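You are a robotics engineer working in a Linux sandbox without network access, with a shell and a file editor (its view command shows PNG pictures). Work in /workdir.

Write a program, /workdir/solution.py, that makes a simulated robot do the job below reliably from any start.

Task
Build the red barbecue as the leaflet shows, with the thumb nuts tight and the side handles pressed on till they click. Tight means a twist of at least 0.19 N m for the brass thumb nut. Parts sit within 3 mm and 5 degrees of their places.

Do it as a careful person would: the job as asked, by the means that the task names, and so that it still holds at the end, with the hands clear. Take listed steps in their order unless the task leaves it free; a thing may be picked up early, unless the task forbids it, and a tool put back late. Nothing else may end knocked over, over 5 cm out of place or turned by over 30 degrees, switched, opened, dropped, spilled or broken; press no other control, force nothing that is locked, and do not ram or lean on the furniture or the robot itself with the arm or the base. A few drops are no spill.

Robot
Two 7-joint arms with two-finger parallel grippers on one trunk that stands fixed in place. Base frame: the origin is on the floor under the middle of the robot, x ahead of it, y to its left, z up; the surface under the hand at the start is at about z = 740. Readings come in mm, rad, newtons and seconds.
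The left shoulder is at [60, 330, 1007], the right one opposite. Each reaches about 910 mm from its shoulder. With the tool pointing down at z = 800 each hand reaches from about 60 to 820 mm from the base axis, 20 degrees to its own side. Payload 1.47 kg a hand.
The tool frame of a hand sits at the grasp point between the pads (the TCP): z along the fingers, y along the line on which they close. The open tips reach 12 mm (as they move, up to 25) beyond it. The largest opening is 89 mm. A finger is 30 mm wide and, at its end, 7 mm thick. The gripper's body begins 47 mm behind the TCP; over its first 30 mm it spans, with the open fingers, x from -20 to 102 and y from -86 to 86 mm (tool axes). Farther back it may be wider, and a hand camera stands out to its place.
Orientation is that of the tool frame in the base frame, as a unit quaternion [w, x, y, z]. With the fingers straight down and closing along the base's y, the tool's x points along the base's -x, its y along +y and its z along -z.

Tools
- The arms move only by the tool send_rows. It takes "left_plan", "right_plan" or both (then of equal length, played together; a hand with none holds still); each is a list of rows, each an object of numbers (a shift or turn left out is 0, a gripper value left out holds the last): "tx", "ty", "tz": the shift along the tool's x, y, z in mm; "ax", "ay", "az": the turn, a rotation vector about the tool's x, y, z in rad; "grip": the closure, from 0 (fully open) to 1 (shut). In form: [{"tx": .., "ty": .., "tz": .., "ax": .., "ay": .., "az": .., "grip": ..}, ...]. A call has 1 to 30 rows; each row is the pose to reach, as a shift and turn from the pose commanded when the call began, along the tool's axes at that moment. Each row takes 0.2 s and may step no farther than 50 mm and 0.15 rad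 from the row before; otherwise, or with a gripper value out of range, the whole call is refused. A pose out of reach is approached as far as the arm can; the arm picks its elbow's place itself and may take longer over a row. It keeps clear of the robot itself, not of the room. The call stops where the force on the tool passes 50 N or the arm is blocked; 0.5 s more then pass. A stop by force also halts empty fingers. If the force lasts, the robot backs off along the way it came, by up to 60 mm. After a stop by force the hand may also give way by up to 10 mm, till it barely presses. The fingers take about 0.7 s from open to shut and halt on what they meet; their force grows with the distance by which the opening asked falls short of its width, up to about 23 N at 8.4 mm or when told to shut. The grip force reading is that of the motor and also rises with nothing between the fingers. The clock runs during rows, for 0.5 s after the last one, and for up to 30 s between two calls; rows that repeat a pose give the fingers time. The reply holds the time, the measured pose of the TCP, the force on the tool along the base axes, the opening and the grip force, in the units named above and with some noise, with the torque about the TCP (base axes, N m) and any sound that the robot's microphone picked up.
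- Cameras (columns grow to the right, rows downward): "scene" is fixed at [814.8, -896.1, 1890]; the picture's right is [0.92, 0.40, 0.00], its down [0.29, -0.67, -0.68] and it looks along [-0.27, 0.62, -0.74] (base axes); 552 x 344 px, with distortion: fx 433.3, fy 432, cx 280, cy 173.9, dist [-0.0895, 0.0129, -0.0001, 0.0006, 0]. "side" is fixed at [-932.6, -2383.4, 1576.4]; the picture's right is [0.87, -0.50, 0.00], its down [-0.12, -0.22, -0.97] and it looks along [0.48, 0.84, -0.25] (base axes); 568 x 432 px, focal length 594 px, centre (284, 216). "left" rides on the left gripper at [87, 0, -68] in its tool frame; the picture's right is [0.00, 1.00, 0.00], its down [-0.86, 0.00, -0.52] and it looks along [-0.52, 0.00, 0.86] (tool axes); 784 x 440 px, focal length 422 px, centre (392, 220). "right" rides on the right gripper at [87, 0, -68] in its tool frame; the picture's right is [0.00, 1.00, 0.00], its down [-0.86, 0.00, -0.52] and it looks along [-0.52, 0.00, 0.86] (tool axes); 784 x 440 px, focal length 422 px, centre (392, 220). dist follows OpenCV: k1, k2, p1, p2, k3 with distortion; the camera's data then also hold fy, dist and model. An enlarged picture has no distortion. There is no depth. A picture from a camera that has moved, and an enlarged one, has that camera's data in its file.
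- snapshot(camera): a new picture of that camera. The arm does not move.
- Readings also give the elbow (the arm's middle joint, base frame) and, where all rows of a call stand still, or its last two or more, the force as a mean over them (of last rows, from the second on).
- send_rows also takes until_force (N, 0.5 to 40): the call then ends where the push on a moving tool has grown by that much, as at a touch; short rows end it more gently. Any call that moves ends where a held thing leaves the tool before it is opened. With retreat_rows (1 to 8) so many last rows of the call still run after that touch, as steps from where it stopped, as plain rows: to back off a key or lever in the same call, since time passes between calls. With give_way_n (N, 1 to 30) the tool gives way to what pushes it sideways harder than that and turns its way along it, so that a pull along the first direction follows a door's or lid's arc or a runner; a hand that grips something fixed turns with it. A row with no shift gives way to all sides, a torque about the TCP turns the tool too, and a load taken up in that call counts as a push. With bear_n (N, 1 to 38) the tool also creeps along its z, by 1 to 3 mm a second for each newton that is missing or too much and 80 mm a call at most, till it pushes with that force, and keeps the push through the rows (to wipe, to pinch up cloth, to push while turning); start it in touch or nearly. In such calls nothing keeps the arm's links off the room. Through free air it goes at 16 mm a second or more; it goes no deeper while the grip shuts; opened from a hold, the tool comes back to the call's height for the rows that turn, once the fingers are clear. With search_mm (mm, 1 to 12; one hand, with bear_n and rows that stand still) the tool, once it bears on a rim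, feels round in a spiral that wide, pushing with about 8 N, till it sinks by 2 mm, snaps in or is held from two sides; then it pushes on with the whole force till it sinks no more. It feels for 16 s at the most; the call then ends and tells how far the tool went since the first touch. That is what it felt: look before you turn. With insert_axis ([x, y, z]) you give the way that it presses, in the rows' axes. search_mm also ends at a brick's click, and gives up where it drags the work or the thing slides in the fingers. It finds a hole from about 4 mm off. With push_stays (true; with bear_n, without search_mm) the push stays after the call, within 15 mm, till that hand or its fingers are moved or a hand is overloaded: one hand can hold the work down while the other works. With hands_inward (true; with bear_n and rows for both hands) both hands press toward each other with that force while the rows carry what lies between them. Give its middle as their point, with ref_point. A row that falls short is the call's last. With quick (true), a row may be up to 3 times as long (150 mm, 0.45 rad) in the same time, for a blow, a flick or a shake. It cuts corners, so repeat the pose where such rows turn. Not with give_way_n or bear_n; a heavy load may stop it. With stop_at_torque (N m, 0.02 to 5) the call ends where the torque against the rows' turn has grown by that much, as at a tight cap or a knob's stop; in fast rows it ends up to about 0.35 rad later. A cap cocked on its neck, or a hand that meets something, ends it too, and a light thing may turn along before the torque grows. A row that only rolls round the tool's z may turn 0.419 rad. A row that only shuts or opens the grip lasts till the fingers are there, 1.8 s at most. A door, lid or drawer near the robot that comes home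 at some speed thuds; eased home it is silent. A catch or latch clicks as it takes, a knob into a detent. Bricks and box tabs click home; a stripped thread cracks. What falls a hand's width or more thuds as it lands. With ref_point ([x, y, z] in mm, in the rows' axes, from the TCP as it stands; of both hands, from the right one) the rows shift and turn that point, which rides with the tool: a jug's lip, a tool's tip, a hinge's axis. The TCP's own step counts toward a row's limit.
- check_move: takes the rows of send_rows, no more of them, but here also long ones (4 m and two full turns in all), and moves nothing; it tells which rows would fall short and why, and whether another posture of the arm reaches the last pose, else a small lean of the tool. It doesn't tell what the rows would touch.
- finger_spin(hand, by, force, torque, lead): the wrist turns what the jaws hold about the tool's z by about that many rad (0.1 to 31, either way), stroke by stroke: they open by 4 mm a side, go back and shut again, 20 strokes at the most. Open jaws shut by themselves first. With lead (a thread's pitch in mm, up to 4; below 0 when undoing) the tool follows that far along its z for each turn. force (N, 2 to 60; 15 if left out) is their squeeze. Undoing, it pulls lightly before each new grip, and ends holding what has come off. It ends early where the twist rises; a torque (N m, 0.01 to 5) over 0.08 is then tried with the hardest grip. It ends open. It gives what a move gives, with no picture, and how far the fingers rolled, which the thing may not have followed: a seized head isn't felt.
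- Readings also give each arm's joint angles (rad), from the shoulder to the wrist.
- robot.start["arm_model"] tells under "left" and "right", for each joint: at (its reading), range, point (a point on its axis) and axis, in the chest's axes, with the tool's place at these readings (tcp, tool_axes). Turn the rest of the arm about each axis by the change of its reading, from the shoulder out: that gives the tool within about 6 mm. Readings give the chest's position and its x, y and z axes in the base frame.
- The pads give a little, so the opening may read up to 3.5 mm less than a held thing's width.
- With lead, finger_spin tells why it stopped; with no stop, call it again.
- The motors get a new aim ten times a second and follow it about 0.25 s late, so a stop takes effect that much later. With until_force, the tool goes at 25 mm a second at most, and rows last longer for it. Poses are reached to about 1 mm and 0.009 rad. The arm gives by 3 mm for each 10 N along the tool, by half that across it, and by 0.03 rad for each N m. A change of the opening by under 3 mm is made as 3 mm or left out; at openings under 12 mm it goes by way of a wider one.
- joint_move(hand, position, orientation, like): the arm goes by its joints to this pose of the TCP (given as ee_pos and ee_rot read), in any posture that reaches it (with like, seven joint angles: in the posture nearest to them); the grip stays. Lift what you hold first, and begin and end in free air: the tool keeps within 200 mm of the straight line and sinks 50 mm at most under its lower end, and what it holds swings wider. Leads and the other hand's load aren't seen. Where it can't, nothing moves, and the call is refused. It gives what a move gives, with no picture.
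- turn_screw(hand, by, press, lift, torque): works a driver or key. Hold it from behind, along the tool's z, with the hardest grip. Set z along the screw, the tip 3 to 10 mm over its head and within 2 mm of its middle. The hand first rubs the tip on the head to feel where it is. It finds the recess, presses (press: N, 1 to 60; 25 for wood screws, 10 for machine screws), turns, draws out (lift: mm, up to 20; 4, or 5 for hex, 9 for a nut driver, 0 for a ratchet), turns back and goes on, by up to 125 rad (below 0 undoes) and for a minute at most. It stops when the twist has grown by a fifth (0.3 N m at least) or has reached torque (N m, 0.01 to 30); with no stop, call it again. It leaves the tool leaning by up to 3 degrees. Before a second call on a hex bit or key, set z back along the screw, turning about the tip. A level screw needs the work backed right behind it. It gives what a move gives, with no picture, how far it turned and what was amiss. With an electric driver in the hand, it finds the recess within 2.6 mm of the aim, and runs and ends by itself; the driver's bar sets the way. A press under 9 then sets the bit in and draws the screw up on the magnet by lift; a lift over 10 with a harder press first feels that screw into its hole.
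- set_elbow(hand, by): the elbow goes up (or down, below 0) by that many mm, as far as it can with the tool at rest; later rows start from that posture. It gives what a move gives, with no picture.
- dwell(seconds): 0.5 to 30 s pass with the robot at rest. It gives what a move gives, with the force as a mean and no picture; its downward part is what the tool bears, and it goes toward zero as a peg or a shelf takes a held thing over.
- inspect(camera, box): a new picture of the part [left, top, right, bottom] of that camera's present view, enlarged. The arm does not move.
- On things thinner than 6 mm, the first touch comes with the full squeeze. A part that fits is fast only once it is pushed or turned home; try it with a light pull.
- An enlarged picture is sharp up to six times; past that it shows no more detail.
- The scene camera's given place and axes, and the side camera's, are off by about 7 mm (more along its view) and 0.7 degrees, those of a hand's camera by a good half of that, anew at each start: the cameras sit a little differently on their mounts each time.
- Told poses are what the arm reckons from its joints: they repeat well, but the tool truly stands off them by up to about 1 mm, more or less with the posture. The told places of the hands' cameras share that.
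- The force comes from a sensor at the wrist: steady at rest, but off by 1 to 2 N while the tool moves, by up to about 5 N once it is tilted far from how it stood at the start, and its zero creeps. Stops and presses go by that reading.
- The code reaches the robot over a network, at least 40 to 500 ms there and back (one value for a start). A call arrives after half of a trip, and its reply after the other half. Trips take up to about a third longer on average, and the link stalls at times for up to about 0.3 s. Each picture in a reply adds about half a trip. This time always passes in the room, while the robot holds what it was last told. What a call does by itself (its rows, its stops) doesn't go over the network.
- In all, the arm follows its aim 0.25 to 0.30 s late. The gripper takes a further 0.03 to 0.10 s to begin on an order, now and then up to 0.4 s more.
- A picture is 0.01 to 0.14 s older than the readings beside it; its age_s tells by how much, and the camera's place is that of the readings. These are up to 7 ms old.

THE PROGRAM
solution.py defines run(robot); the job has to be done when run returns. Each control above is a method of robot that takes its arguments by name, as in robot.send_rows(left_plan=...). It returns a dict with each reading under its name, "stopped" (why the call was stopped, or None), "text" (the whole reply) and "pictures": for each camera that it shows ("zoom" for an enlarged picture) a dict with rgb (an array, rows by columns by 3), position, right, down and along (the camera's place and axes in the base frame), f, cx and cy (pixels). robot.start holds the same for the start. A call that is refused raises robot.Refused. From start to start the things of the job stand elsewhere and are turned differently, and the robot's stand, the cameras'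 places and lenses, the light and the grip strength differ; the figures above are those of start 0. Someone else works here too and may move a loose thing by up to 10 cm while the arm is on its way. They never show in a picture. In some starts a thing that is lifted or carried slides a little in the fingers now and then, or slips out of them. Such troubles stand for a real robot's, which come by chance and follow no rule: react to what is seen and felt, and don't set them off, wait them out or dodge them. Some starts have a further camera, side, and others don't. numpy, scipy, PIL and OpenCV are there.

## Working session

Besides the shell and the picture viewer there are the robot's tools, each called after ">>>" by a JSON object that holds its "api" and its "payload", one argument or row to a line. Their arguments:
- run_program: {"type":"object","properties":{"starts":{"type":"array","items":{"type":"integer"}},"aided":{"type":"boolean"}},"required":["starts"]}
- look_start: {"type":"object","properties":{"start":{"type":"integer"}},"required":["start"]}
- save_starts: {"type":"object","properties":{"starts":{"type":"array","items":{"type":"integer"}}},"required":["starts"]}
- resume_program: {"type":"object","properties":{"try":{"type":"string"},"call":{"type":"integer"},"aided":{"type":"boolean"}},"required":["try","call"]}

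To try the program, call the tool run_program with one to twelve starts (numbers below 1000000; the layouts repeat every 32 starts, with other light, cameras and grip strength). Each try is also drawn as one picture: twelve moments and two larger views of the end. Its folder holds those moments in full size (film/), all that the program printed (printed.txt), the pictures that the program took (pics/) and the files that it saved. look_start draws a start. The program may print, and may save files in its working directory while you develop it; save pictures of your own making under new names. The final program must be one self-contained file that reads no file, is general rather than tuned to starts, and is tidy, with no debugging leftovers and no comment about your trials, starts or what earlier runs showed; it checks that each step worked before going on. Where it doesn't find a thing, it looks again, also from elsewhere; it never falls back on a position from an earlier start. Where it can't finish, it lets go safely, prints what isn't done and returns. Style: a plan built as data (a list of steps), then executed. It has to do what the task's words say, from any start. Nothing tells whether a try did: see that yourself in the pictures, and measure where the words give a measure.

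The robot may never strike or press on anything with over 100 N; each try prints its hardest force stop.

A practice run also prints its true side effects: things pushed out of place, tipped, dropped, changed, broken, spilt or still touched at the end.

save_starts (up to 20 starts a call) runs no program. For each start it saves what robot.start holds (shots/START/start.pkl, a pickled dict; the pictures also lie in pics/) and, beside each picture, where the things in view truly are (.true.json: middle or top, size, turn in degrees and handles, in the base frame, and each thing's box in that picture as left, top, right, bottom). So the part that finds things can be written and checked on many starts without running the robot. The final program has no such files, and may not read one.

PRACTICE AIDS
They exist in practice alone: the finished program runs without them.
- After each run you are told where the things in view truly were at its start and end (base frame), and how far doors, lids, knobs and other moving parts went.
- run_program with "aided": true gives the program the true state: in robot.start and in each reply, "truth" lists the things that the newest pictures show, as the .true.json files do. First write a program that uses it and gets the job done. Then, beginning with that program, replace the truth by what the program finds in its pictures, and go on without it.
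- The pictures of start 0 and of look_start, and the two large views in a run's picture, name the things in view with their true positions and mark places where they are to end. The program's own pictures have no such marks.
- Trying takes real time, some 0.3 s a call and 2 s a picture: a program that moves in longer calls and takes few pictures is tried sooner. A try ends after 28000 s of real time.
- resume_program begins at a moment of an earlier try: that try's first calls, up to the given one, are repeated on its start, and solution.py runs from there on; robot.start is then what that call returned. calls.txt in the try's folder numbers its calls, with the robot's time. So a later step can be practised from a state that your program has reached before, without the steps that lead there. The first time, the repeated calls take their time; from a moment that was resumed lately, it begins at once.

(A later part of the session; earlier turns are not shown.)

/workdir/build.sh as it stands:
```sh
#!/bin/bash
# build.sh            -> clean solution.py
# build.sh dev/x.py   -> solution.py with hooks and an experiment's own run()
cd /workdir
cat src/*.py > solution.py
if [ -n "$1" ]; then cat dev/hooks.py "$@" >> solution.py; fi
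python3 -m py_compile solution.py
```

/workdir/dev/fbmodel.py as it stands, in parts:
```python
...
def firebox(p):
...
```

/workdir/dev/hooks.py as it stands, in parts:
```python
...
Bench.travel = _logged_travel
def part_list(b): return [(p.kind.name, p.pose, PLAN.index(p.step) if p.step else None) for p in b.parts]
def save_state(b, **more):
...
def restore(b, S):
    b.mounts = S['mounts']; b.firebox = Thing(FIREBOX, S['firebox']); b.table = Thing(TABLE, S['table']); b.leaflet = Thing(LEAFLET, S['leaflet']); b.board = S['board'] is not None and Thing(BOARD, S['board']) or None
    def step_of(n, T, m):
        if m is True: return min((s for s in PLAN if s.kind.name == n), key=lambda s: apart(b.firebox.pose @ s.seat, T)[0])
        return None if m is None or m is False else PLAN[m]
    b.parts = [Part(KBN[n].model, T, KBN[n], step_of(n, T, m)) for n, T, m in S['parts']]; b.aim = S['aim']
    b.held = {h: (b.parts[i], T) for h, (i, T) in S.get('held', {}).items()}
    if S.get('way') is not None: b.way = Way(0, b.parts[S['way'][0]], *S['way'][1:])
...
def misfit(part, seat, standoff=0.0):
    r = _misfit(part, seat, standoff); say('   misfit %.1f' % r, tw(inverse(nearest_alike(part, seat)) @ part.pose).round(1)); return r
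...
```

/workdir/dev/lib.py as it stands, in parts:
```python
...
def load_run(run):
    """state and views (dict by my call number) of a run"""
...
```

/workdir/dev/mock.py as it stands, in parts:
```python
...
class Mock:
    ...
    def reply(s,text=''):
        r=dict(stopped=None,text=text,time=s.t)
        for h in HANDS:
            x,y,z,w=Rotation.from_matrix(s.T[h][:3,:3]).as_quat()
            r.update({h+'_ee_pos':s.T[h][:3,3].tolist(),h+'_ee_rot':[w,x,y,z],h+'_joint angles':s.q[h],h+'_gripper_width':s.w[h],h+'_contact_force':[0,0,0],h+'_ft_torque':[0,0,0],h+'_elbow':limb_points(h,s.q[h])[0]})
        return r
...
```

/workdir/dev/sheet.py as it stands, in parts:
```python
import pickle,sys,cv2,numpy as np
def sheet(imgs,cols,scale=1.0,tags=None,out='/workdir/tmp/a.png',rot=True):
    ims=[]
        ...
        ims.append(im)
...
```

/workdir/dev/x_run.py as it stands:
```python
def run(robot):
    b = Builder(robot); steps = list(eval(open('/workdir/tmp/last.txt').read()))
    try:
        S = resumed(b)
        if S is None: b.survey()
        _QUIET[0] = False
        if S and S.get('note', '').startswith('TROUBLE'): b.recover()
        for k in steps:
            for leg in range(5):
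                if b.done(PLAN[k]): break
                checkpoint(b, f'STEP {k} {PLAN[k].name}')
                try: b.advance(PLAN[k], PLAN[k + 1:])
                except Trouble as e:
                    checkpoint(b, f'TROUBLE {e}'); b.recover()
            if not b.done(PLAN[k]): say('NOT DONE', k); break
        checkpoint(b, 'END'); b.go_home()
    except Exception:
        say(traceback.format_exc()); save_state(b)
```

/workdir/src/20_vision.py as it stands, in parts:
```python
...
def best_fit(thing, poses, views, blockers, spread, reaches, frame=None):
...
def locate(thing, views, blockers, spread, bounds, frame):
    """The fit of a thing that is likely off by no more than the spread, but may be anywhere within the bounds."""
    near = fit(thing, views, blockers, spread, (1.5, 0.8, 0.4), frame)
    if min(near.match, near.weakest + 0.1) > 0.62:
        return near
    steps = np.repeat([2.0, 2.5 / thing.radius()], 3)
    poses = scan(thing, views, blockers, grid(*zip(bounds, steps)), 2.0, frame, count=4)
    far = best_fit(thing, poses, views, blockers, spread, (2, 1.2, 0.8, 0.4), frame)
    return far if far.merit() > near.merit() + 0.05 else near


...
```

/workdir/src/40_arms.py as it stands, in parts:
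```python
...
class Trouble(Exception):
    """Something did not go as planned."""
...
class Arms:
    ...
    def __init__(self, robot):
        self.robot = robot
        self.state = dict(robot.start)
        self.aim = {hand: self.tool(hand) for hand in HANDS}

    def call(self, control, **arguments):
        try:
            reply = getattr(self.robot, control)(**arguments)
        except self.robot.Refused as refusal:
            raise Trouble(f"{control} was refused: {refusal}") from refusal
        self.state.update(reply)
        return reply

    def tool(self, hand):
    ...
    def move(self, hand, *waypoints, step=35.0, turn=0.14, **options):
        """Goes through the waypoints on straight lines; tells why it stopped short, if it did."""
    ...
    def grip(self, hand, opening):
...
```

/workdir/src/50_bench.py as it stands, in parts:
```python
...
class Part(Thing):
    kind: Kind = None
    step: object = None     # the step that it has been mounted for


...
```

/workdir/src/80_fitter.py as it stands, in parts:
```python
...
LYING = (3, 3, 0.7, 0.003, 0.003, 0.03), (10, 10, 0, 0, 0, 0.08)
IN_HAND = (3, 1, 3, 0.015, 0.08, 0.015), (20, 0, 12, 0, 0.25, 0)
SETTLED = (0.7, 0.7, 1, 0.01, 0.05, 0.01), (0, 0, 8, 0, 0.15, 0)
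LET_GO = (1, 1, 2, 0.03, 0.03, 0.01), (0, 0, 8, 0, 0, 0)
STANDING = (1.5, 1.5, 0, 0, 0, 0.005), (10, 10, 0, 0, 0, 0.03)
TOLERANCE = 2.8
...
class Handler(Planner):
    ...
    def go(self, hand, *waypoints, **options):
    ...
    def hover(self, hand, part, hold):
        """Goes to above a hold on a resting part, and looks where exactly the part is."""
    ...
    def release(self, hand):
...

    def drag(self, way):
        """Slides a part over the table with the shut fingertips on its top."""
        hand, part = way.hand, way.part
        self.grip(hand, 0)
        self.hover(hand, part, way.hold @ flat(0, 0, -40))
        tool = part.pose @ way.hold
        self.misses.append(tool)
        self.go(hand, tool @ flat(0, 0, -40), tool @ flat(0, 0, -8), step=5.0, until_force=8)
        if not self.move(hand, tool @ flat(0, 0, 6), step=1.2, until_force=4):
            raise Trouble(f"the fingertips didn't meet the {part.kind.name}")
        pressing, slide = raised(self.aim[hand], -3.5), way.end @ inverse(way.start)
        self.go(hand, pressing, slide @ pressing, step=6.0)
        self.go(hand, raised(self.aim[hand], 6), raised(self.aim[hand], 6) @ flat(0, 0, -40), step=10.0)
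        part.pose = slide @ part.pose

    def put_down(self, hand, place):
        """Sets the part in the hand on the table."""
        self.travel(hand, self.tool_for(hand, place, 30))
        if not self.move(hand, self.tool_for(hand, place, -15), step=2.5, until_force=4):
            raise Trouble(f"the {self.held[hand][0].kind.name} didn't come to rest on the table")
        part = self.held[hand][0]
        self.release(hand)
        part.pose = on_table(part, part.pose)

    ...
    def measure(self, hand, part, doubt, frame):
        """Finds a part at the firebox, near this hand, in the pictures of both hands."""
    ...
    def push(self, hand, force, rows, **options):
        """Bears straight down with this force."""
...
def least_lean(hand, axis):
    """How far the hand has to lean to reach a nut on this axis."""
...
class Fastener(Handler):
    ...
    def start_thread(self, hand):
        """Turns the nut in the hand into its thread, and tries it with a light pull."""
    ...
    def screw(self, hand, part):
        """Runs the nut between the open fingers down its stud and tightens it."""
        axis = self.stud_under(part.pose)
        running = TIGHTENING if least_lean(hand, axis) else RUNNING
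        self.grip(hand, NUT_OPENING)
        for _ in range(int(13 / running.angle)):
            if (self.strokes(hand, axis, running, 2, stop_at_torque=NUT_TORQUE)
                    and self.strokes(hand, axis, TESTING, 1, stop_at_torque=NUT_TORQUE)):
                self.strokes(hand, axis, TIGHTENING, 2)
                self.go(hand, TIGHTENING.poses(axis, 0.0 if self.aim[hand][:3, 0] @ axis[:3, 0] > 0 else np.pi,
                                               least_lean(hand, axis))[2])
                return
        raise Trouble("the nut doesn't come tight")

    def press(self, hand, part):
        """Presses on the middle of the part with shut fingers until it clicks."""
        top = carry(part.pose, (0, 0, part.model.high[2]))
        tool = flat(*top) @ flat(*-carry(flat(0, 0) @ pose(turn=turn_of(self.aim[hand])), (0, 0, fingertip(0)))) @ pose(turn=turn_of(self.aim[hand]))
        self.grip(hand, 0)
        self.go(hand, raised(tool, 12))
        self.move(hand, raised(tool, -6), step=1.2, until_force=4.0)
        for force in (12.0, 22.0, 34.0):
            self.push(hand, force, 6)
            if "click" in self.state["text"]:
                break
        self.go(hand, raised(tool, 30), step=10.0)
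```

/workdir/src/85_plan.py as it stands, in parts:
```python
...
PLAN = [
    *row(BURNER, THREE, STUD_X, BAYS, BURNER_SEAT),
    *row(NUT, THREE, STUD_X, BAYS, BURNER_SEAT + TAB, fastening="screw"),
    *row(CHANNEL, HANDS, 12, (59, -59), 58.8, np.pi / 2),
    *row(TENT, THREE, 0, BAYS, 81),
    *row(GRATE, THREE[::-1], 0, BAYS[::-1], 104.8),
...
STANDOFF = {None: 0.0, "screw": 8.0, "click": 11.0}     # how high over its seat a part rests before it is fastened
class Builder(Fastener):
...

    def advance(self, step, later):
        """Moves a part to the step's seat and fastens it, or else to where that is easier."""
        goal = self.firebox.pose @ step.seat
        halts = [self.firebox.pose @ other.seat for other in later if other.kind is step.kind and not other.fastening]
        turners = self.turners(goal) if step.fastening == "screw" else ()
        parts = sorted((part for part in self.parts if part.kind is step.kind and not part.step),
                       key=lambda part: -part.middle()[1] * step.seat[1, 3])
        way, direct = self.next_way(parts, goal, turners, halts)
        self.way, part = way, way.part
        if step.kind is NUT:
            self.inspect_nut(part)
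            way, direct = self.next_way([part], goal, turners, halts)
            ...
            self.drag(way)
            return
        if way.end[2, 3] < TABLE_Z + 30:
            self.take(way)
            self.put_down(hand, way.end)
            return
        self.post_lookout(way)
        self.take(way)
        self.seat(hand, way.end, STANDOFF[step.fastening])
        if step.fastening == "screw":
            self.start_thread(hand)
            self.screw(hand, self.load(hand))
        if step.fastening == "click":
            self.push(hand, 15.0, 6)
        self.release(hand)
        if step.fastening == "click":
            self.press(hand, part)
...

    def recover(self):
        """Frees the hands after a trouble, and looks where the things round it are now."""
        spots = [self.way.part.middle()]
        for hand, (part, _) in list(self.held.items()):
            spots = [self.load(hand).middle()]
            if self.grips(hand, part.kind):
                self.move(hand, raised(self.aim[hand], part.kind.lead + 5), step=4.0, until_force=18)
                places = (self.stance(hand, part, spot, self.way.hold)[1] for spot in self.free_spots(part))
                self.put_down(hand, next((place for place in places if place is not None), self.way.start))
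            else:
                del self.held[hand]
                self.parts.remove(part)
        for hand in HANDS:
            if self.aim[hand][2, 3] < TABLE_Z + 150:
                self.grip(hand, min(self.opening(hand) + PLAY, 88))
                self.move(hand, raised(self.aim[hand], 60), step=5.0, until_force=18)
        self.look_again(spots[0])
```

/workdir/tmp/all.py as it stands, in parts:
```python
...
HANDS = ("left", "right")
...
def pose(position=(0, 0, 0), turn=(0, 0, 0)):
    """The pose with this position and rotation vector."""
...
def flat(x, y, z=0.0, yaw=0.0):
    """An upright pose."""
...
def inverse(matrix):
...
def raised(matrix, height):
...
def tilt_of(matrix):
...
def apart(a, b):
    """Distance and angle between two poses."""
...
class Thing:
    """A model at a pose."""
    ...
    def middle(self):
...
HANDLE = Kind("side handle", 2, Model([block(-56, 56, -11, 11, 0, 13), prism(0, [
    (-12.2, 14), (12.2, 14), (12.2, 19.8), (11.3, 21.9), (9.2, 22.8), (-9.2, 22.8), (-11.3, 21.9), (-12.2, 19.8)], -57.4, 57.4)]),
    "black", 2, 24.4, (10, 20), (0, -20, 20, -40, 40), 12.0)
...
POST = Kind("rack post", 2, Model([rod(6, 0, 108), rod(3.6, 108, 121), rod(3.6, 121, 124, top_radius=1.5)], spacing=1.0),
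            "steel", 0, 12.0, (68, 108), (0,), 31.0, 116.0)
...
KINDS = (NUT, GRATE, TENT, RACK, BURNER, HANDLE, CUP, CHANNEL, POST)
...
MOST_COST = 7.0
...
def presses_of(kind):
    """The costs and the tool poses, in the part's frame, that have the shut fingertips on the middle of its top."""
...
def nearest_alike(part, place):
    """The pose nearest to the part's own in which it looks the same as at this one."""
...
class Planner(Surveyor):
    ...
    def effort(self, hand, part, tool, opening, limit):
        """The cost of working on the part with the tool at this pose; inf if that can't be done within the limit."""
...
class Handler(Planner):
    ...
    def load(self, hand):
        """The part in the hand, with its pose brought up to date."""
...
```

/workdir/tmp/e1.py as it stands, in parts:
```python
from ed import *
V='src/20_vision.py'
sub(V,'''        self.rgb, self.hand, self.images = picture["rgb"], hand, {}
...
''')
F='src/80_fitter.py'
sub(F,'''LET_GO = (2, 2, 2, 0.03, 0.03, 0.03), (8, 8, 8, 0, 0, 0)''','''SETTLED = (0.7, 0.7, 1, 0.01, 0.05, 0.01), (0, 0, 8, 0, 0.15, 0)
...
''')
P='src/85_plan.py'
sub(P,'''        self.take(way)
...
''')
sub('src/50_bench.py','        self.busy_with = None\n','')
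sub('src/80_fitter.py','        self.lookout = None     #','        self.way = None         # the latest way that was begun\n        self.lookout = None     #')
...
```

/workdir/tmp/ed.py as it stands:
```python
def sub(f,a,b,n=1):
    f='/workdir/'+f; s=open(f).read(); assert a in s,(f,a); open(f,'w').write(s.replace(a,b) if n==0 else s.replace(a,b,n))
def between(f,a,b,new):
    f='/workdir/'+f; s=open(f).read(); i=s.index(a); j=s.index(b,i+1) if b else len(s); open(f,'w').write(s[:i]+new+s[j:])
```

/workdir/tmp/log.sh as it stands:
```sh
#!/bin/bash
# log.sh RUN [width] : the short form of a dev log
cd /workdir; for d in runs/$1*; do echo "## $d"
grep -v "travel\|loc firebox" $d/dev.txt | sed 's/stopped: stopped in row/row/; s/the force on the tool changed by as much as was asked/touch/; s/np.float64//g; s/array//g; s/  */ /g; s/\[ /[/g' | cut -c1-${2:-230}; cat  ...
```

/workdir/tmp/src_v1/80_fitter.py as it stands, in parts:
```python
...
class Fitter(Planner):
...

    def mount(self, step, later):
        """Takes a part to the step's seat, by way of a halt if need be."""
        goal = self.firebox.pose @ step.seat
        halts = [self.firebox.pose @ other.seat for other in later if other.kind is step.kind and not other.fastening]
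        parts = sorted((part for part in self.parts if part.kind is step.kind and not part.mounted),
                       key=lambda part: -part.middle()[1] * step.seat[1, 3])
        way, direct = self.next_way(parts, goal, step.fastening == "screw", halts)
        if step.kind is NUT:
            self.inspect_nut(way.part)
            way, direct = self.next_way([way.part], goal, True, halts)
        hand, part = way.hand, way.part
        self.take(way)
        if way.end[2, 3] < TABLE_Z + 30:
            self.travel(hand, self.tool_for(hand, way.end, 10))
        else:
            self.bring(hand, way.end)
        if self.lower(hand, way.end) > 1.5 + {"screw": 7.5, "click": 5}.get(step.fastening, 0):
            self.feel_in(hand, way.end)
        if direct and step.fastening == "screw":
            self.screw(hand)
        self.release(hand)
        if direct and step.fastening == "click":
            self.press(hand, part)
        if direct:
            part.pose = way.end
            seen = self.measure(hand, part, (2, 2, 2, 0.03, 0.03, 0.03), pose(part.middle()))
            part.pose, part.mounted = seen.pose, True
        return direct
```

```bash
cd /workdir; python3 tmp/show.py 029 331 332 348 349; python3 - <<'E'
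import pickle
S=pickle.load(open('/workdir/runs/029_start65/state.pkl','rb'))
for n,c,k,r in S['trace']:
    if n==338: print({a:b for a,b in r.items() if 'joint' not in a})
    if n==349: print(r.get('truth'))
E
```

```text
{'stopped': None, 'text': "time: 546.8\nleft_ee_pos: [595.1, 197.2, 852.9]\nleft_ee_rot: [0.012, 1.0, 0.025, 0.008]\nleft_contact_force: [-5.3, 0.1, 14.1]\nleft_mean force: [-3.89, 0.83, 11.97]\nleft_ft_torque: [0.32, 0.33, 0.04]\nleft_gripper_width: 24.1\nleft_grasp_force: 27.9\nleft_joint angles: [0.307, 0.384, -0.077, 1.888, 0.063, 0.85, 0.244]\nleft_elbow: [212.1, 285.9, 1258.8]\nright_ee_pos: [593.9, 19.0, 1010.8]\nright_ee_rot: [-0.335, 0.624, 0.622, 0.335]\nright_contact_force: [2.1, 2.3, 2.0]\nright_mean force: [2.1, 2.57, 2.06]\nright_ft_torque: [-0.45, 0.15, 0.25]\nright_gripper_width: 64.7\nright_grasp_force: 0.1\nright_joint angles: [-0.7, 0.911, 1.391, 1.812, 0.016, 0.627, -1.229]\nright_elbow: [275.1, -443.1, 1179.3]\nleft joints allow a turn about the tool's z of: [4.014, -3.316]\nchest position: [-0.5, -0.1, 1006.9]\nchest axes: [[1.0, 0.0, 0.0004], [0.0, 1.0, 0.0001], [-0.0004, -0.0001, 1.0]]\nheard: snap", 'time': 546.8, 'left_ee_pos': [595.1, 197.2, 852.9], 'left_ee_rot': [0.012, 1.0, 0.025, 0.008], 'left_contact_force': [-5.3, 0.1, 14.1], 'left_mean force': [-3.89, 0.83, 11.97], 'left_ft_torque': [0.32, 0.33, 0.04], 'left_gripper_width': 24.1, 'left_grasp_force': 27.9, 'left_elbow': [212.1, 285.9, 1258.8], 'right_ee_pos': [593.9, 19.0, 1010.8], 'right_ee_rot': [-0.335, 0.624, 0.622, 0.335], 'right_contact_force': [2.1, 2.3, 2.0], 'right_mean force': [2.1, 2.57, 2.06], 'right_ft_torque': [-0.45, 0.15, 0.25], 'right_gripper_width': 64.7, 'right_grasp_force': 0.1, 'right_elbow': [275.1, -443.1, 1179.3], 'chest position': [-0.5, -0.1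, 1006.9], 'chest axes': [[1.0, 0.0, 0.0004], [0.0, 1.0, 0.0001], [-0.0004, -0.0001, 1.0]], 'heard': 'snap', 'truth': [{'name': 'red firebox', 'centre': [591.0, -23.0, 796.0], 'size': [462.0, 290.0, 111.0], 'yaw': -87.0, 'tilt': 0, 'foot_top_z': [740.0, 851.0]}, {'name': 'short burner tube', 'centre': [597.0, 105.0, 804.0], 'size': [28.0, 202.0, 19.0], 'yaw': -87.0, 'tilt': 0, 'foot_top_z': [795.0, 814.0]}, {'name': 'short heat tent', 'centre': [606.0, -13.0, 830.0], 'size': [54.0, 226.0, 20.0], 'yaw': 93.0, 'tilt': 0, 'foot_top_z': [820.0, 840.0]}, {'name': 'narrow iron grate', 'centre': [611.0, -131.0, 851.0], 'size': [112.0, 250.0, 13.0], 'yaw': -87.0, 'tilt': 0, 'foot_top_z': [844.0, 857.0]}, {'name': 'short burner tube', 'centre': [602.0, -13.0, 804.0], 'size': [28.0, 202.0, 19.0], 'yaw': -87.0, 'tilt': 0, 'foot_top_z': [795.0, 814.0]}, {'name': 'short heat tent', 'centre': [599.0, 105.0, 830.0], 'size': [54.0, 226.0, 20.0], 'yaw': 93.0, 'tilt': 0, 'foot_top_z': [820.0, 840.0]}, {'name': 'narrow iron grate', 'centre': [605.0, -13.0, 851.0], 'size': [112.0, 250.0, 13.0], 'yaw': -87.0, 'tilt': 0, 'foot_top_z': [844.0, 857.0]}, {'name': 'short heat tent', 'centre': [612.0, -130.0, 830.0], 'size': [54.0, 226.0, 20.0], 'yaw': -87.0, 'tilt': 0, 'foot_top_z': [820.0, 840.0]}, {'name': 'narrow iron grate', 'centre': [599.0, 105.0, 851.0], 'size': [112.0, 250.0, 13.0], 'yaw': -87.0, 'tilt': 0, 'foot_top_z': [844.0, 857.0]}, {'name': 'flame channel', 'centre': [614.0, 46.0, 805.0], 'size': [90.0, 13.0, 14.0], 'yaw': 93.0, 'tilt': 0, 'foot_top_z': [798.0, 812.0]}, {'name': 'rack post', 'centre': [494.0, -523.0, 806.0], 'size': [12.0, 12.0, 124.0], 'yaw': -88.0, 'tilt': 0, 'foot_top_z': [744.0, 868.0]}, {'name': 'flame channel', 'centre': [392.0, -104.0, 747.0], 'size': [90.0,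 13.0, 14.0], 'yaw': -111.0, 'tilt': 0, 'foot_top_z': [740.0, 754.0]}, {'name': 'rack post', 'centre': [496.0, -573.0, 806.0], 'size': [12.0, 12.0, 124.0], 'yaw': -88.0, 'tilt': 0, 'foot_top_z': [744.0, 868.0]}, {'name': 'warming rack', 'centre': [302.0, -40.0, 748.0], 'size': [403.0, 56.0, 16.0], 'yaw': -90.0, 'tilt': 0, 'foot_top_z': [740.0, 756.0]}, {'name': 'grease cup', 'centre': [754.0, -315.0, 761.0], 'size': [51.0, 51.0, 42.0], 'yaw': 99.0, 'tilt': 0, 'foot_top_z': [740.0, 782.0]}, {'name': 'brass thumb nut', 'centre': [360.0, -570.0, 761.0], 'size': [25.0, 25.0, 15.0], 'yaw': -132.0, 'tilt': 0, 'foot_top_z': [754.0, 769.0]}]}
[{'name': 'red firebox', 'centre': [591.0, -23.0, 796.0], 'size': [462.0, 290.0, 111.0], 'yaw': -87.0, 'tilt': 0, 'foot_top_z': [740.0, 851.0]}, {'name': 'short burner tube', 'centre': [597.0, 105.0, 804.0], 'size': [28.0, 202.0, 19.0], 'yaw': -87.0, 'tilt': 0, 'foot_top_z': [795.0, 814.0]}, {'name': 'short heat tent', 'centre': [606.0, -13.0, 830.0], 'size': [54.0, 226.0, 20.0], 'yaw': 93.0, 'tilt': 0, 'foot_top_z': [820.0, 840.0]}, {'name': 'narrow iron grate', 'centre': [611.0, -131.0, 851.0], 'size': [112.0, 250.0, 13.0], 'yaw': -87.0, 'tilt': 0, 'foot_top_z': [844.0, 857.0]}, {'name': 'short burner tube', 'centre': [602.0, -13.0, 805.0], 'size': [28.0, 202.0, 19.0], 'yaw': -87.0, 'tilt': 0, 'foot_top_z': [795.0, 814.0]}, {'name': 'short heat tent', 'centre': [599.0, 105.0, 830.0], 'size': [54.0, 226.0, 20.0], 'yaw': 93.0, 'tilt': 0, 'foot_top_z': [820.0, 840.0]}, {'name': 'narrow iron grate', 'centre': [605.0, -13.0, 851.0], 'size': [112.0, 250.0, 13.0], 'yaw': -87.0, 'tilt': 0, 'foot_top_z': [844.0, 857.0]}, {'name': 'short heat tent', 'centre': [612.0, -130.0, 830.0], 'size': [54.0, 226.0, 20.0], 'yaw': -87.0, 'tilt': 0, 'foot_top_z':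 [820.0, 840.0]}, {'name': 'narrow iron grate', 'centre': [599.0, 105.0, 851.0], 'size': [112.0, 250.0, 13.0], 'yaw': -87.0, 'tilt': 0, 'foot_top_z': [844.0, 857.0]}, {'name': 'flame channel', 'centre': [614.0, 46.0, 805.0], 'size': [90.0, 13.0, 14.0], 'yaw': 93.0, 'tilt': 0, 'foot_top_z': [798.0, 812.0]}, {'name': 'rack post', 'centre': [494.0, -523.0, 806.0], 'size': [12.0, 12.0, 124.0], 'yaw': -88.0, 'tilt': 0, 'foot_top_z': [744.0, 868.0]}, {'name': 'flame channel', 'centre': [392.0, -104.0, 747.0], 'size': [90.0, 13.0, 14.0], 'yaw': -111.0, 'tilt': 0, 'foot_top_z': [740.0, 754.0]}, {'name': 'rack post', 'centre': [496.0, -573.0, 806.0], 'size': [12.0, 12.0, 124.0], 'yaw': -88.0, 'tilt': 0, 'foot_top_z': [744.0, 868.0]}, {'name': 'warming rack', 'centre': [302.0, -40.0, 748.0], 'size': [403.0, 56.0, 16.0], 'yaw': -90.0, 'tilt': 0, 'foot_top_z': [740.0, 756.0]}, {'name': 'grease cup', 'centre': [754.0, -315.0, 761.0], 'size': [51.0, 51.0, 42.0], 'yaw': 99.0, 'tilt': 0, 'foot_top_z': [740.0, 782.0]}, {'name': 'brass thumb nut', 'centre': [360.0, -570.0, 761.0], 'size': [25.0, 25.0, 15.0], 'yaw': -132.0, 'tilt': 0, 'foot_top_z': [754.0, 769.0]}]
```

View /workdir/tmp/a.png

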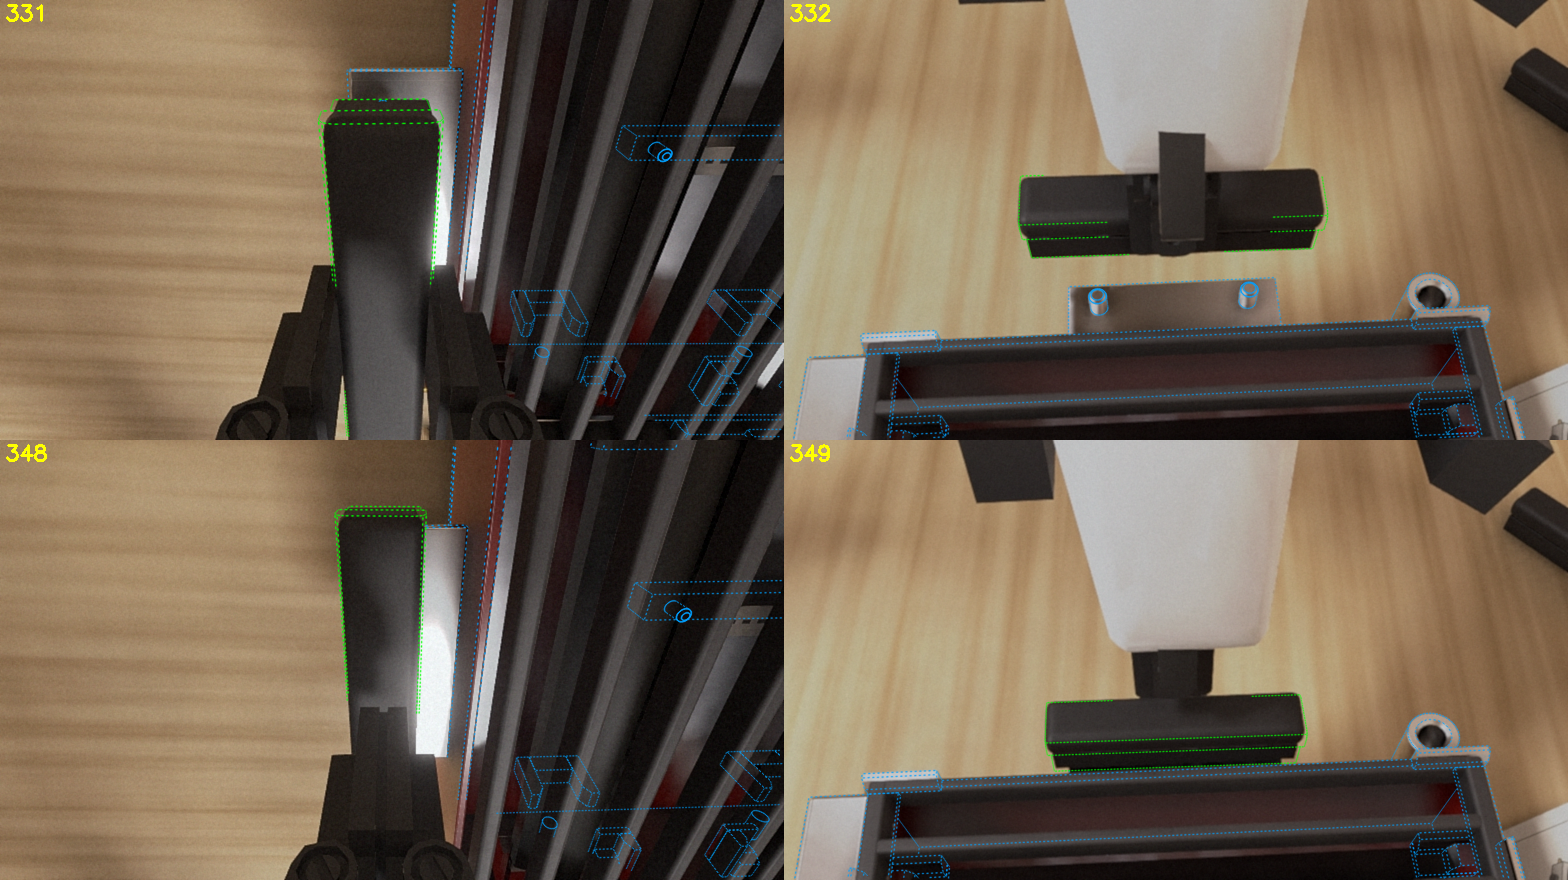

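```bash
cd /workdir; cat > tmp/e2.py <<'E'
from ed import *
V='src/20_vision.py'
sub(V,'far = best_fit(thing, poses, views, blockers, spread, (2, 1.2, 0.8, 0.4), frame)','far = best_fit(thing, poses, views, blockers, np.maximum(spread, np.divide(bounds, 2)), (2, 1.2, 0.8, 0.4), frame)')
A='src/40_arms.py'
sub(A,'''        self.aim = {hand: self.tool(hand) for hand in HANDS}
''','''        self.aim = {hand: self.tool(hand) for hand in HANDS}
        self.heard = ""
''')
sub(A,'''        self.state.update(reply)
''','''        self.state.update(reply)
        self.heard += f"{reply.get('heard', '')} "
''')
sub('src/50_bench.py','''    step: object = None     # the step that it has been mounted for
''','''    step: object = None     # the step whose seat it is in
    fastened: bool = False
''')
F='src/80_fitter.py'
sub(F,'''SETTLED = (0.7, 0.7, 1, 0.01, 0.05, 0.01), (0, 0, 8, 0, 0.15, 0)
LET_GO = (1, 1, 2, 0.03, 0.03, 0.01), (0, 0, 8, 0, 0, 0)''','''SETTLED = (0.5, 0.5, 0.7, 0.003, 0.03, 0.003), (4, 0, 8, 0, 0.15, 0)
SEATED = (0.4, 0.4, 0.3, 0.002, 0.002, 0.003), (2, 2, 8, 0.1, 0.1, 0)''')
sub(F,'IN_HAND = (3, 1, 3, 0.015, 0.08, 0.015)','IN_HAND = (2, 1, 2, 0.006, 0.05, 0.01)')
between(F,'    def drag(self, way):','    def put_down','''    def touch_top(self, hand, part, press):
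        """Sets the shut fingertips on a part's top."""
        self.grip(hand, 0)
        self.hover(hand, part, press @ flat(0, 0, -40))
        tool = part.pose @ press
        self.misses.append(tool)
        self.go(hand, tool @ flat(0, 0, -40), tool @ flat(0, 0, -8), step=5.0, until_force=8)
        if not self.move(hand, tool @ flat(0, 0, 6), step=1.2, until_force=4):
            raise Trouble(f"the fingertips didn't meet the {part.kind.name}")

    def leave_top(self, hand):
        clear = raised(self.aim[hand], 14)
        self.go(hand, clear, clear @ flat(0, 0, -30), step=10.0)

    def drag(self, way):
        """Slides a part over the table."""
        self.touch_top(way.hand, way.part, way.hold)
        pressing, slide = raised(self.aim[way.hand], -3.5), way.end @ inverse(way.start)
        self.go(way.hand, pressing, slide @ pressing, step=6.0)
        self.leave_top(way.hand)
        way.part.pose = slide @ way.part.pose

''')
between(F,'    def press(self, hand, part):',None,'''    def click(self, hand, part, forces):
        """Pushes the part down with these forces in turn until it clicks."""
        for force in forces:
            if not part.fastened:
                self.push(hand, force, 6)
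                part.fastened = "snap" in self.heard or "click" in self.heard

    def press(self, part):
        """Presses a part home that rests on its pegs."""
        _, hand, press = min(((cost + self.effort(hand, part, part.pose @ press, 0, MOST_COST), hand, press)
                              for cost, press in presses_of(part.kind) for hand in HANDS), key=lambda choice: choice[0])
        self.touch_top(hand, part, press)
        self.click(hand, part, (20.0, 34.0))
        self.leave_top(hand)
''')
P='src/85_plan.py'
between(P,'        self.seat(hand, way.end, STANDOFF','    def recover','''        self.heard = ""
        self.seat(hand, way.end, STANDOFF[step.fastening])
        seat = step.seat if direct else inverse(firebox) @ way.end
        part.step = step if direct else None
        if step.fastening == "screw":
            self.start_thread(hand)
            self.screw(hand, self.load(hand))
        if step.fastening == "click":
            self.click(hand, part, (15.0, 24.0))
        self.release(hand)
        if part.fastened or not step.fastening:
            self.check_seated(hand, part, seat)

    def check_seated(self, hand, part, seat):
        step, part.step = part.step, None
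        part.pose = nearest_alike(part, self.firebox.pose @ seat)
        self.measure(hand, part, SEATED, part.pose @ pose((part.model.low + part.model.high) / 2))
        if misfit(part, self.firebox.pose @ seat) < TOLERANCE:
            part.step = step

    def advance(self, step, later):
        part = next((part for part in self.parts if part.step is step), None)
        if part is None:
            self.mount(step, later)
        elif step.fastening == "click":
            self.press(part)
        else:
            raise NotImplementedError

    def done(self, step):
        return any(part.step is step and (part.fastened or not step.fastening) for part in self.parts)

''')
sub(P,'''    def advance(self, step, later):
        """Moves''','''    def mount(self, step, later):
        """Moves''')
sub(P,'''        goal = self.firebox.pose @ step.seat
''','''        firebox = self.firebox.pose
        goal = firebox @ step.seat
''')
sub(F,'''                                               least_lean(hand, axis))[2])
''','''                                               least_lean(hand, axis))[2])
                part.fastened = True
''')
H='dev/hooks.py'
sub(H,"step_of(n, T, m)) for","step_of(n, T, m), step_of(n, T, m) is not None) for")
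sub(H,"PLAN.index(p.step) if p.step else None","PLAN.index(p.step) if p.step and (p.fastened or not p.step.fastening) else None")
sub('dev/x_run.py',"        _QUIET[0] = False\n","        _QUIET[0] = False\n        exec(open('/workdir/tmp/pre.txt').read())\n")
E
cd tmp && python3 e2.py && cd .. && echo "range(15,20)" > tmp/last.txt && echo "029_start65 349" > tmp/resume.txt && cat > tmp/pre.txt <<'E'
p = min((p for p in b.parts if p.kind is HANDLE), key=lambda p: apart(p.pose, b.firebox.pose @ PLAN[14].seat)[0]); p.step = PLAN[14]; p.fastened = True; p.pose = b.firebox.pose @ PLAN[14].seat
E
./build.sh dev/x_run.py; sed -n 349,350p runs/029_start65/calls.txt
```

```text
349 563.4 s inspect
350 567.6 s joint_move
```

>>> {"api": "resume_program", "payload": {
  "try": "029_start65",
  "call": 349,
  "aided": true
}}

```text
start 65: the program ran to its end; ended at 563 s after 0 calls; force stops 0; side effects: none; picture: runs/030_start65/film.png
truly, at the start (base frame, mm): red firebox middle [591.0, -23.0, 796.0], turned -87.0 degrees; short burner tube middle [368.0, -307.0, 749.0], turned -81.0 degrees; short heat tent middle [588.0, -492.0, 750.0], turned -3.0 degrees; narrow iron grate middle [386.0, 309.0, 746.0], turned -94.0 degrees; short burner tube middle [379.0, -375.0, 749.0], turned -85.0 degrees; short heat tent middle [681.0, -478.0, 750.0], turned -3.0 degrees; narrow iron grate middle [424.0, 467.0, 746.0], turned -90.0 degrees; short burner tube middle [365.0, -451.0, 749.0], turned -82.0 degrees; short heat tent middle [844.0, -482.0, 750.0], turned -47.0 degrees; narrow iron grate middle [635.0, 363.0, 746.0], turned -4.0 degrees; flame channel middle [339.0, 200.0, 747.0], turned 2.0 degrees; rack post middle [494.0, -523.0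, 806.0], turned -88.0 degrees; flame channel middle [393.0, -104.0, 747.0], turned -110.0 degrees; rack post middle [496.0, -573.0, 806.0], turned -88.0 degrees; warming rack middle [302.0, -40.0, 748.0], turned -90.0 degrees; grease cup middle [754.0, -315.0, 761.0], turned 99.0 degrees
truly, at the end (base frame, mm): red firebox middle [591.0, -23.0, 796.0], turned -87.0 degrees; short burner tube middle [597.0, 105.0, 804.0], turned -87.0 degrees; short heat tent middle [606.0, -13.0, 830.0], turned 93.0 degrees; narrow iron grate middle [611.0, -131.0, 851.0], turned -87.0 degrees; short heat tent middle [599.0, 105.0, 830.0], turned 93.0 degrees; narrow iron grate middle [605.0, -13.0, 851.0], turned -87.0 degrees; short heat tent middle [612.0, -130.0, 830.0], turned -87.0 degrees; narrow iron grate middle [599.0, 105.0, 851.0], turned -87.0 degrees; flame channel middle [614.0, 46.0, 805.0], turned 93.0 degrees; rack post middle [494.0, -523.0, 806.0], turned -88.0 degrees; flame channel middle [392.0, -104.0, 747.0], turned -111.0 degrees; rack post middle [496.0, -573.0, 806.0], turned -88.0 degrees; warming rack middle [302.0, -40.0, 748.0], turned -90.0 degrees; grease cup middle [754.0, -315.0, 761.0], turned 99.0 degrees; brass thumb nut middle [360.0, -570.0, 761.0], turned -132.0 degrees; brass thumb nut middle [260.0, -550.0, 747.0], turned 174.0 degrees
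```

```bash
cd /workdir; tmp/log.sh 030
```

```text
## runs/030_start65
[349] resumed 029_start65 349 563.1 563.1
[349] Traceback (most recent call last):
 File "solution.py", line 2057, in run
 exec(open('/workdir/tmp/pre.txt').read())
 ~~~~^^^^^^^^^^^^^^^^^^^^^^^^^^^^^^^^^^^^^
 File "<string>", line 1, in <module>
 File "<string>", line 1, in <lambda>
NameError: name 'b' is not defined
```

```bash
cd /workdir; sed -i "s|exec(open('/workdir/tmp/pre.txt').read())|exec(open('/workdir/tmp/pre.txt').read(), {**globals(), 'b': b})|" dev/x_run.py; ./build.sh dev/x_run.py
```

```text
(no output)
```

>>> {"api": "resume_program", "payload": {
  "try": "029_start65",
  "call": 349,
  "aided": true
}}

```text
start 65: the program ran to its end; ended at 902 s after 180 calls; force stops 0; side effects: tg rack is still touched; picture: runs/031_start65/film.png
truly, at the start (base frame, mm): red firebox middle [591.0, -23.0, 796.0], turned -87.0 degrees; short burner tube middle [368.0, -307.0, 749.0], turned -81.0 degrees; short heat tent middle [588.0, -492.0, 750.0], turned -3.0 degrees; narrow iron grate middle [386.0, 309.0, 746.0], turned -94.0 degrees; short burner tube middle [379.0, -375.0, 749.0], turned -85.0 degrees; short heat tent middle [681.0, -478.0, 750.0], turned -3.0 degrees; narrow iron grate middle [424.0, 467.0, 746.0], turned -90.0 degrees; short burner tube middle [365.0, -451.0, 749.0], turned -82.0 degrees; short heat tent middle [844.0, -482.0, 750.0], turned -47.0 degrees; narrow iron grate middle [635.0, 363.0, 746.0], turned -4.0 degrees; flame channel middle [339.0, 200.0, 747.0], turned 2.0 degrees; rack post middle [494.0, -523.0, 806.0], turned -88.0 degrees; flame channel middle [393.0, -104.0, 747.0], turned -110.0 degrees; rack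 post middle [496.0, -573.0, 806.0], turned -88.0 degrees; warming rack middle [302.0, -40.0, 748.0], turned -90.0 degrees; grease cup middle [754.0, -315.0, 761.0], turned 99.0 degrees
truly, at the end (base frame, mm): red firebox middle [591.0, -23.0, 796.0], turned -87.0 degrees; short heat tent middle [606.0, -13.0, 830.0], turned 93.0 degrees; narrow iron grate middle [611.0, -131.0, 851.0], turned -87.0 degrees; short heat tent middle [599.0, 105.0, 830.0], turned 93.0 degrees; narrow iron grate middle [606.0, -13.0, 851.0], turned -87.0 degrees; short heat tent middle [612.0, -130.0, 830.0], turned -87.0 degrees; narrow iron grate middle [599.0, 105.0, 851.0], turned -87.0 degrees; rack post middle [707.0, 184.0, 876.0], turned 89.0 degrees; flame channel middle [392.0, -104.0, 747.0], turned -111.0 degrees; rack post middle [727.0, -199.0, 876.0], turned -54.0 degrees; warming rack middle [292.0, 3.0, 748.0], turned -90.0 degrees; grease cup middle [514.0, -229.0, 807.0], turned -169.0 degrees; brass thumb nut middle [360.0, -570.0, 761.0], turned -132.0 degrees; brass thumb nut middle [260.0, -550.0, 747.0], turned 174.0 degrees; brass thumb nut middle [640.0, -295.0, 747.0], turned -7.0 degrees; side handle middle [595.0, 196.0, 830.0], turned 93.0 degrees
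```

```bash
cd /workdir; tmp/log.sh 031
```

```text
## runs/031_start65
[349] resumed 029_start65 349 563.1 563.1
[349] === STEP 15 right side handle t 563 cpu 1 real 0
[349] WAY left cost 1.13 lean 0.51 from [869. 386. 740.] to [749. 386. 740.] DRAG
[353] loc side handle [353] 0.73/0.73 moved [0.1 0.4 -0.2 -1.1 0.9 -1.7]
[357] === STEP 15 right side handle t 584 cpu 5 real 20
[357] WAY left cost 2.20 lean 0.60 from [750. 387. 740.] to [616. -221. 819.] direct
[363] loc side handle [363] 0.68/0.67 moved [-1.6 -0.6 -0.2 0.2 0. -4.8]
[368] took F [-0.4 0.2 -1.1] w 24.1
[376] loc side handle [374, 376] 0.64/0.51 moved [0.3 0.3 -0.7 4.3 -3.8 2.7]
[381] loc side handle [380, 381] 0.52/0.51 moved [-0.4 -0.2 1.7 0.9 -5.4 -1.6]
[381] misfit 0.9 [0.7 0.4 -0. 2.1 8.2 -0.3]
[382] send_rows stopped: None | ('left', ([-6.3, 6.8, 15.2]), (858.4))
[383] send_rows stopped: None | heard: snap ('left', ([-10.8, 11. , 22.6]), (857.2))
[387] loc side handle [386, 387] 0.59/0.51 moved [0.4 0.5 -0.2 -0.4 1.6 -0.4]
[387] misfit 0.7 [0.4 0.5 -0.2 -0.4 1.6 -0.4]
[387] === STEP 16 grease cup t 637 cpu 13 real 77
[387] WAY right cost 0.28 lean -0.01 from [753. -313. 741.] to [514. -230. 787.] direct
[392] loc grease cup [392] 0.69/0.67 moved [-0.3 -0.3 -0.2 -0.7 -1.3 15.2]
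[397] took F [-0.1 0.2 -0.5] w 43.5
[402] loc grease cup [401, 402] 0.68/0.68 moved [1. -0.7 0.6 -3.7 -2.1 0.2]
[407] loc grease cup [406, 407] 0.63/0.61 moved [0.3 -0.4 -0.3 -1.2 26.1 0.1]
[407] misfit 0.9 [0.9 0. -0.1 -4.9 -24. -0.1]
[411] loc grease cup [410, 411] 0.57/0.54 moved [0.5 0.2 -0.5 -0.6 -0.2 -0. ]
[411] misfit 0.7 [0.5 0.2 -0.5 -0.6 -0.2 -0. ]
[411] === STEP 17 left rack post t 674 cpu 16 real 111
[411] WAY right cost 1.30 lean 0.70 from [493. -522. 745.] to [707. 185. 815.] direct
[417] loc rack post [417] 0.70/0.68 moved [-2.1 -2.3 -0.1 4.4 -0.5 72.4]
[422] took F [-0.5 0.1 0.5] w 11.6
[427] loc rack post [426, 427] 0.63/0.61 moved [-0.8 -0.4 -1.1 2.8 -24. 9.6]
[433] loc rack post [432, 433] 0.78/0.78 moved [-0.7 -0.5 -1.3 -1.1 8.9 -0.8]
[433] misfit 2.5 [-0.3 0.6 2.4 2.9 -10.2 0. ]
[437] loc rack post [436, 437] 0.67/0.62 moved [0.5 -0.1 0.4 1.3 0.8 -0.2]
[437] misfit 0.6 [0.4 -0. 0.4 1.3 0.8 0. ]
[437] === STEP 18 right rack post t 721 cpu 20 real 155
[437] WAY right cost 0.15 lean 0.09 from [495. -572. 744.] to [727. -198. 815.] direct
[442] loc rack post [442] 0.69/0.64 moved [-2.1 0.8 -0.5 -1.7 1.1 -0.8]
[447] took F [0.3 0. -0.2] w 11.9
[452] loc rack post [451, 452] 0.60/0.41 moved [3.7 -1.4 -3.7 -9.7 -36.2 -2.7]
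[457] loc rack post [456, 457] 0.62/0.58 moved [-0.3 0.3 0.2 1.9 1.4 0.4]
[457] misfit 30.0 [-0.3 -0.1 30. -1.3 0.5 0. ]
[463] send_rows stopped: None | the right tool went since the first touch: [1.3, 0.6, -0.4] ('right', ([-2.7, -3.1, 9.5]), (907.8))
[465] loc rack post [464, 465] 0.73/0.72 moved [-0.2 -0.1 0.3 -1.4 -46.5 -0.2]
[465] misfit 2.4 [-0.7 -0.2 2.3 -7.8 39.2 0.2]
[469] loc rack post [468, 469] 0.56/0.48 moved [-0.4 0.1 0.4 -0.1 1.9 -0.1]
[469] misfit 0.7 [-0.6 0. 0.4 -0.1 1.9 0. ]
[469] === STEP 19 warming rack t 785 cpu 24 real 234
[469] WAY left cost 1.09 lean -0.70 from [300. -39. 740.] to [717. -6. 923.] direct
[474] loc warming rack [474] 0.55/0.53 moved [1.3 3. -1.8 -1.1 -0. -1.8]
[479] took F [0.4 0.1 -2.7] w 56.0
[480] REFUSED joint_move was refused: it found no way there; nothing moved
[486] loc warming rack [484, 486] 0.58/0.59 moved [2.4 -0.4 -1.8 1.5 -4.2 5. ]
[491] loc warming rack [490, 491] 0.60/0.54 moved [0.2 -0. -0.5 -3.2 -1.3 5.9]
[491] misfit 1.9 [0.5 -0.6 0.1 -12.1 4.6 -5.3]
[495] loc warming rack [494, 495] 0.54/0.55 moved [0.5 -0.5 -2.6 -5.2 -2.8 -7.5]
[495] misfit 3.6 [0.6 -0.6 -2.8 -5.2 -2.8 -7.5]
[495] === STEP 19 warming rack t 834 cpu 30 real 287
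[495] WAY left cost 1.05 lean 0.69 from [717. -6. 920.] to [717. -7. 923.] direct
[500] loc warming rack [500] 0.78/0.58 moved [-0.5 -1.7 1.7 -1.4 -1.3 3. ]
[505] took F [-0.6 0. -3. ] w 56.0
[510] loc warming rack [509, 510] 0.63/0.55 moved [-10.2 -0.9 4.9 13.7 3.9 15.9]
[515] loc warming rack [514, 515] 0.58/0.31 moved [-5.1 -2.1 8.9 -1.3 1.9 0. ]
[515] misfit 12.1 [1.8 1.7 -10.9 1.2 -2.5 -0.1]
[521] loc warming rack [520, 521] 0.22/0.02 moved [-0.2 0.3 -0.6 -3.5 5.6 2.6]
[521] === TROUBLE the warming rack isn't where it should be t 878 cpu 35 real 335
[523] REFUSED joint_move was refused: it found no way there; nothing moved
[527] Traceback (most recent call last):
 File "solution.py", line 2063, in run
 try: b.advance(PLAN[k], PLAN[k + 1:])
 ~~~~~~~~~^^^^^^^^^^^^^^^^^^^^^^^
 File "solution.py", line 1942, in advance
 self.mount(step, later)
 ~~~~~~~~~~^^^^^^^^^^^^^
 File "solution.py", line 1920, in mount
 self.seat(hand, way.end, STANDOFF[step.fastening])
 ~~~~~~~~~^^^^^^^^^^^^^^^^^^^^^^^^^^^^^^^^^^^^^^^^^
 File "solution.py", line 1753, in seat
 self.measure_load(hand, SETTLED)
 ~~~~~~~~~~~~~~~~~^^^^^^^^^^^^^^^
 File "solution.py", line 1727, in measure_load
 self.measure(hand, part, doubt, self.tool(hand) @ flat(0, 0, 15))
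 ~~~~~~~~~~~~^^^^^^^^^^^^^^^^^^^^^^^^^^^^^^^^^^^^^^^^^^^^^^^^^^^^^
 File "solution.py", line 1720, in measure
 raise Trouble(f"the {part.kind.name} isn't where it should be")
<run_path>.Trouble: the warming rack isn't where it should be

During handling of the above exception, another exception occurred:

Traceback (most recent call last):
 File "solution.py", line 2065, in run
 checkpoint(b, f'TROUBLE {e}'); b.recover()
 ~~~~~~~~~^^
 File "solution.py", line 1959, in recover
 self.put_down(hand, next((place for place in places if place is not None), self.way.start))
 ~~~~~~~~~~~~~^^^^^^^^^^^^^^^^^^^^^^^^^^^^^^^^^^^^^^^^^^^^^^^^^^^^^^^^^^^^^^^^^^^^^^^^^^^^^^
 File "solution.py", line 1668, in put_down
 raise Trouble(f"the {self.held[hand][0].kind.name} didn't come to rest on the table")
<run_path>.Trouble: the warming rack didn't come to rest on the table
```

```bash
cd /workdir; cat > tmp/tru.py <<'E'
import sys; sys.path.insert(0,'/workdir/dev')
from lib import *
# tru.py RUN [kind] : my fits against the truth (firebox frame errors)
S,W=load_run(sys.argv[1]); K={k.name:k for k in KINDS}; TR={n:r for n,c,k,r in S['trace']}
fb=None
for f in S['fits']:
    if not f['kind']: fb=f['pose']; continue
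    k=K[f['kind'][0]]
    if len(sys.argv)>2 and sys.argv[2] not in k.name: continue
    n=f['ns'][-1]; T=[t for m in f['ns'] for t in TR[m].get('truth',[]) if k.name.split()[-1] in t['name'] and ('post' in t['name'])==(k is POST)]
    if not T: print(n,k.name,'no truth'); continue
    mid=Thing(k.model,f['pose']).middle(); t=min(T,key=lambda t:np.linalg.norm(mid-t['centre']))
    print(n,k.name,'est-true',(mid-t['centre']).round(1),'prior-true',(Thing(k.model,f['start']).middle()-t['centre']).round(1),'tilt %.1f'%np.degrees(tilt_of(f['pose'])),t['tilt'],t['centre'],t['foot_top_z'])
E
python3 tmp/tru.py 031; python3 tmp/show.py 031 451 452 494 495 509 510
```

```text
353 side handle no truth
363 side handle no truth
376 side handle no truth
381 side handle no truth
387 side handle no truth
392 grease cup est-true [-1.5  1.3  1. ] prior-true [-1.2  1.6  1.1] tilt 0.3 0 [754.0, -315.0, 761.0] [740.0, 782.0]
402 grease cup est-true [-0.6  0.8  0.5] prior-true [ 0.1 -0.1  1. ] tilt 0.2 0 [514.0, -230.0, 893.0] [872.0, 914.0]
407 grease cup est-true [-1.   0.9  1.1] prior-true [-0.6  0.2  0.7] tilt 1.4 0 [514.0, -229.0, 807.0] [786.0, 828.0]
411 grease cup est-true [-1.1  0.6  0.7] prior-true [-0.8  0.   1.2] tilt 0.0 0 [514.0, -229.0, 807.0] [786.0, 828.0]
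417 rack post est-true [-2.7 -1.4  0.4] prior-true [-0.6  0.9  0.6] tilt 0.8 0 [494.0, -523.0, 806.0] [744.0, 868.0]
427 rack post est-true [0.2 0.8 2.9] prior-true [2.1 1.3 2.4] tilt 1.4 0 [705.0, 184.0, 933.0] [871.0, 995.0]
433 rack post est-true [-1.4  1.1  3.3] prior-true [-0.1  1.3  2.9] tilt 0.6 1 [707.0, 184.0, 876.0] [814.0, 938.0]
437 rack post est-true [-0.9  0.6  1.3] prior-true [-1.3  0.4  0.9] tilt 0.1 0 [708.0, 185.0, 876.0] [814.0, 938.0]
442 rack post est-true [-1.9  1.7 -0.3] prior-true [0.2 0.9 0.2] tilt 0.7 0 [495.0, -573.0, 806.0] [744.0, 868.0]
452 rack post est-true [0.2 2.  3.9] prior-true [-2.4  0.5 -0.2] tilt 2.2 1 [730.0, -199.0, 936.0] [874.0, 998.0]
457 rack post est-true [0.2 1.  3.9] prior-true [0.3 1.3 4.1] tilt 0.1 1 [726.0, -199.0, 903.0] [841.0, 965.0]
465 rack post est-true [0.3 1.4 3.2] prior-true [1.1 1.4 3.6] tilt 2.3 2 [728.0, -199.0, 876.0] [814.0, 938.0]
469 rack post est-true [-1.2  1.3  1.3] prior-true [-0.7  1.3  0.9] tilt 1.0 0 [727.0, -199.0, 876.0] [814.0, 938.0]
474 warming rack est-true [-0.3  3.5 -1.8] prior-true [-1.6  0.5 -0.1] tilt 0.1 0 [302.0, -40.0, 748.0] [740.0, 756.0]
486 warming rack est-true [ 0.7  0.8 -1. ] prior-true [ 1.2 -2.1 -0.8] tilt 0.2 0 [716.0, -4.0, 969.0] [961.0, 978.0]
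491 warming rack est-true [-0.1  2.  -1.1] prior-true [-0.1  1.6 -1.3] tilt 0.7 0 [717.0, -8.0, 932.0] [924.0, 940.0]
495 warming rack est-true [ 0.1  1.  -3.2] prior-true [-0.4  0.5 -0.6] tilt 5.3 2 [717.0, -7.0, 931.0] [922.0, 941.0]
500 warming rack est-true [-0.4 -0.7 -1.4] prior-true [ 0.1  1.  -3.2] tilt 5.3 2 [717.0, -7.0, 931.0] [922.0, 941.0]
510 warming rack est-true [  1.6   3.9 -10.1] prior-true [ 0.8 -0.8 -0.1] tilt 7.5 2 [716.0, -6.0, 968.0] [959.0, 978.0]
515 warming rack est-true [  2.6   1.7 -20.6] prior-true [  0.7   3.5 -11. ] tilt 7.4 0 [717.0, -10.0, 937.0] [928.0, 946.0]
521 warming rack est-true [  2.6   1.9 -18.8] prior-true [  2.9   1.5 -19.7] tilt 7.4 0 [715.0, -9.0, 943.0] [935.0, 952.0]
```

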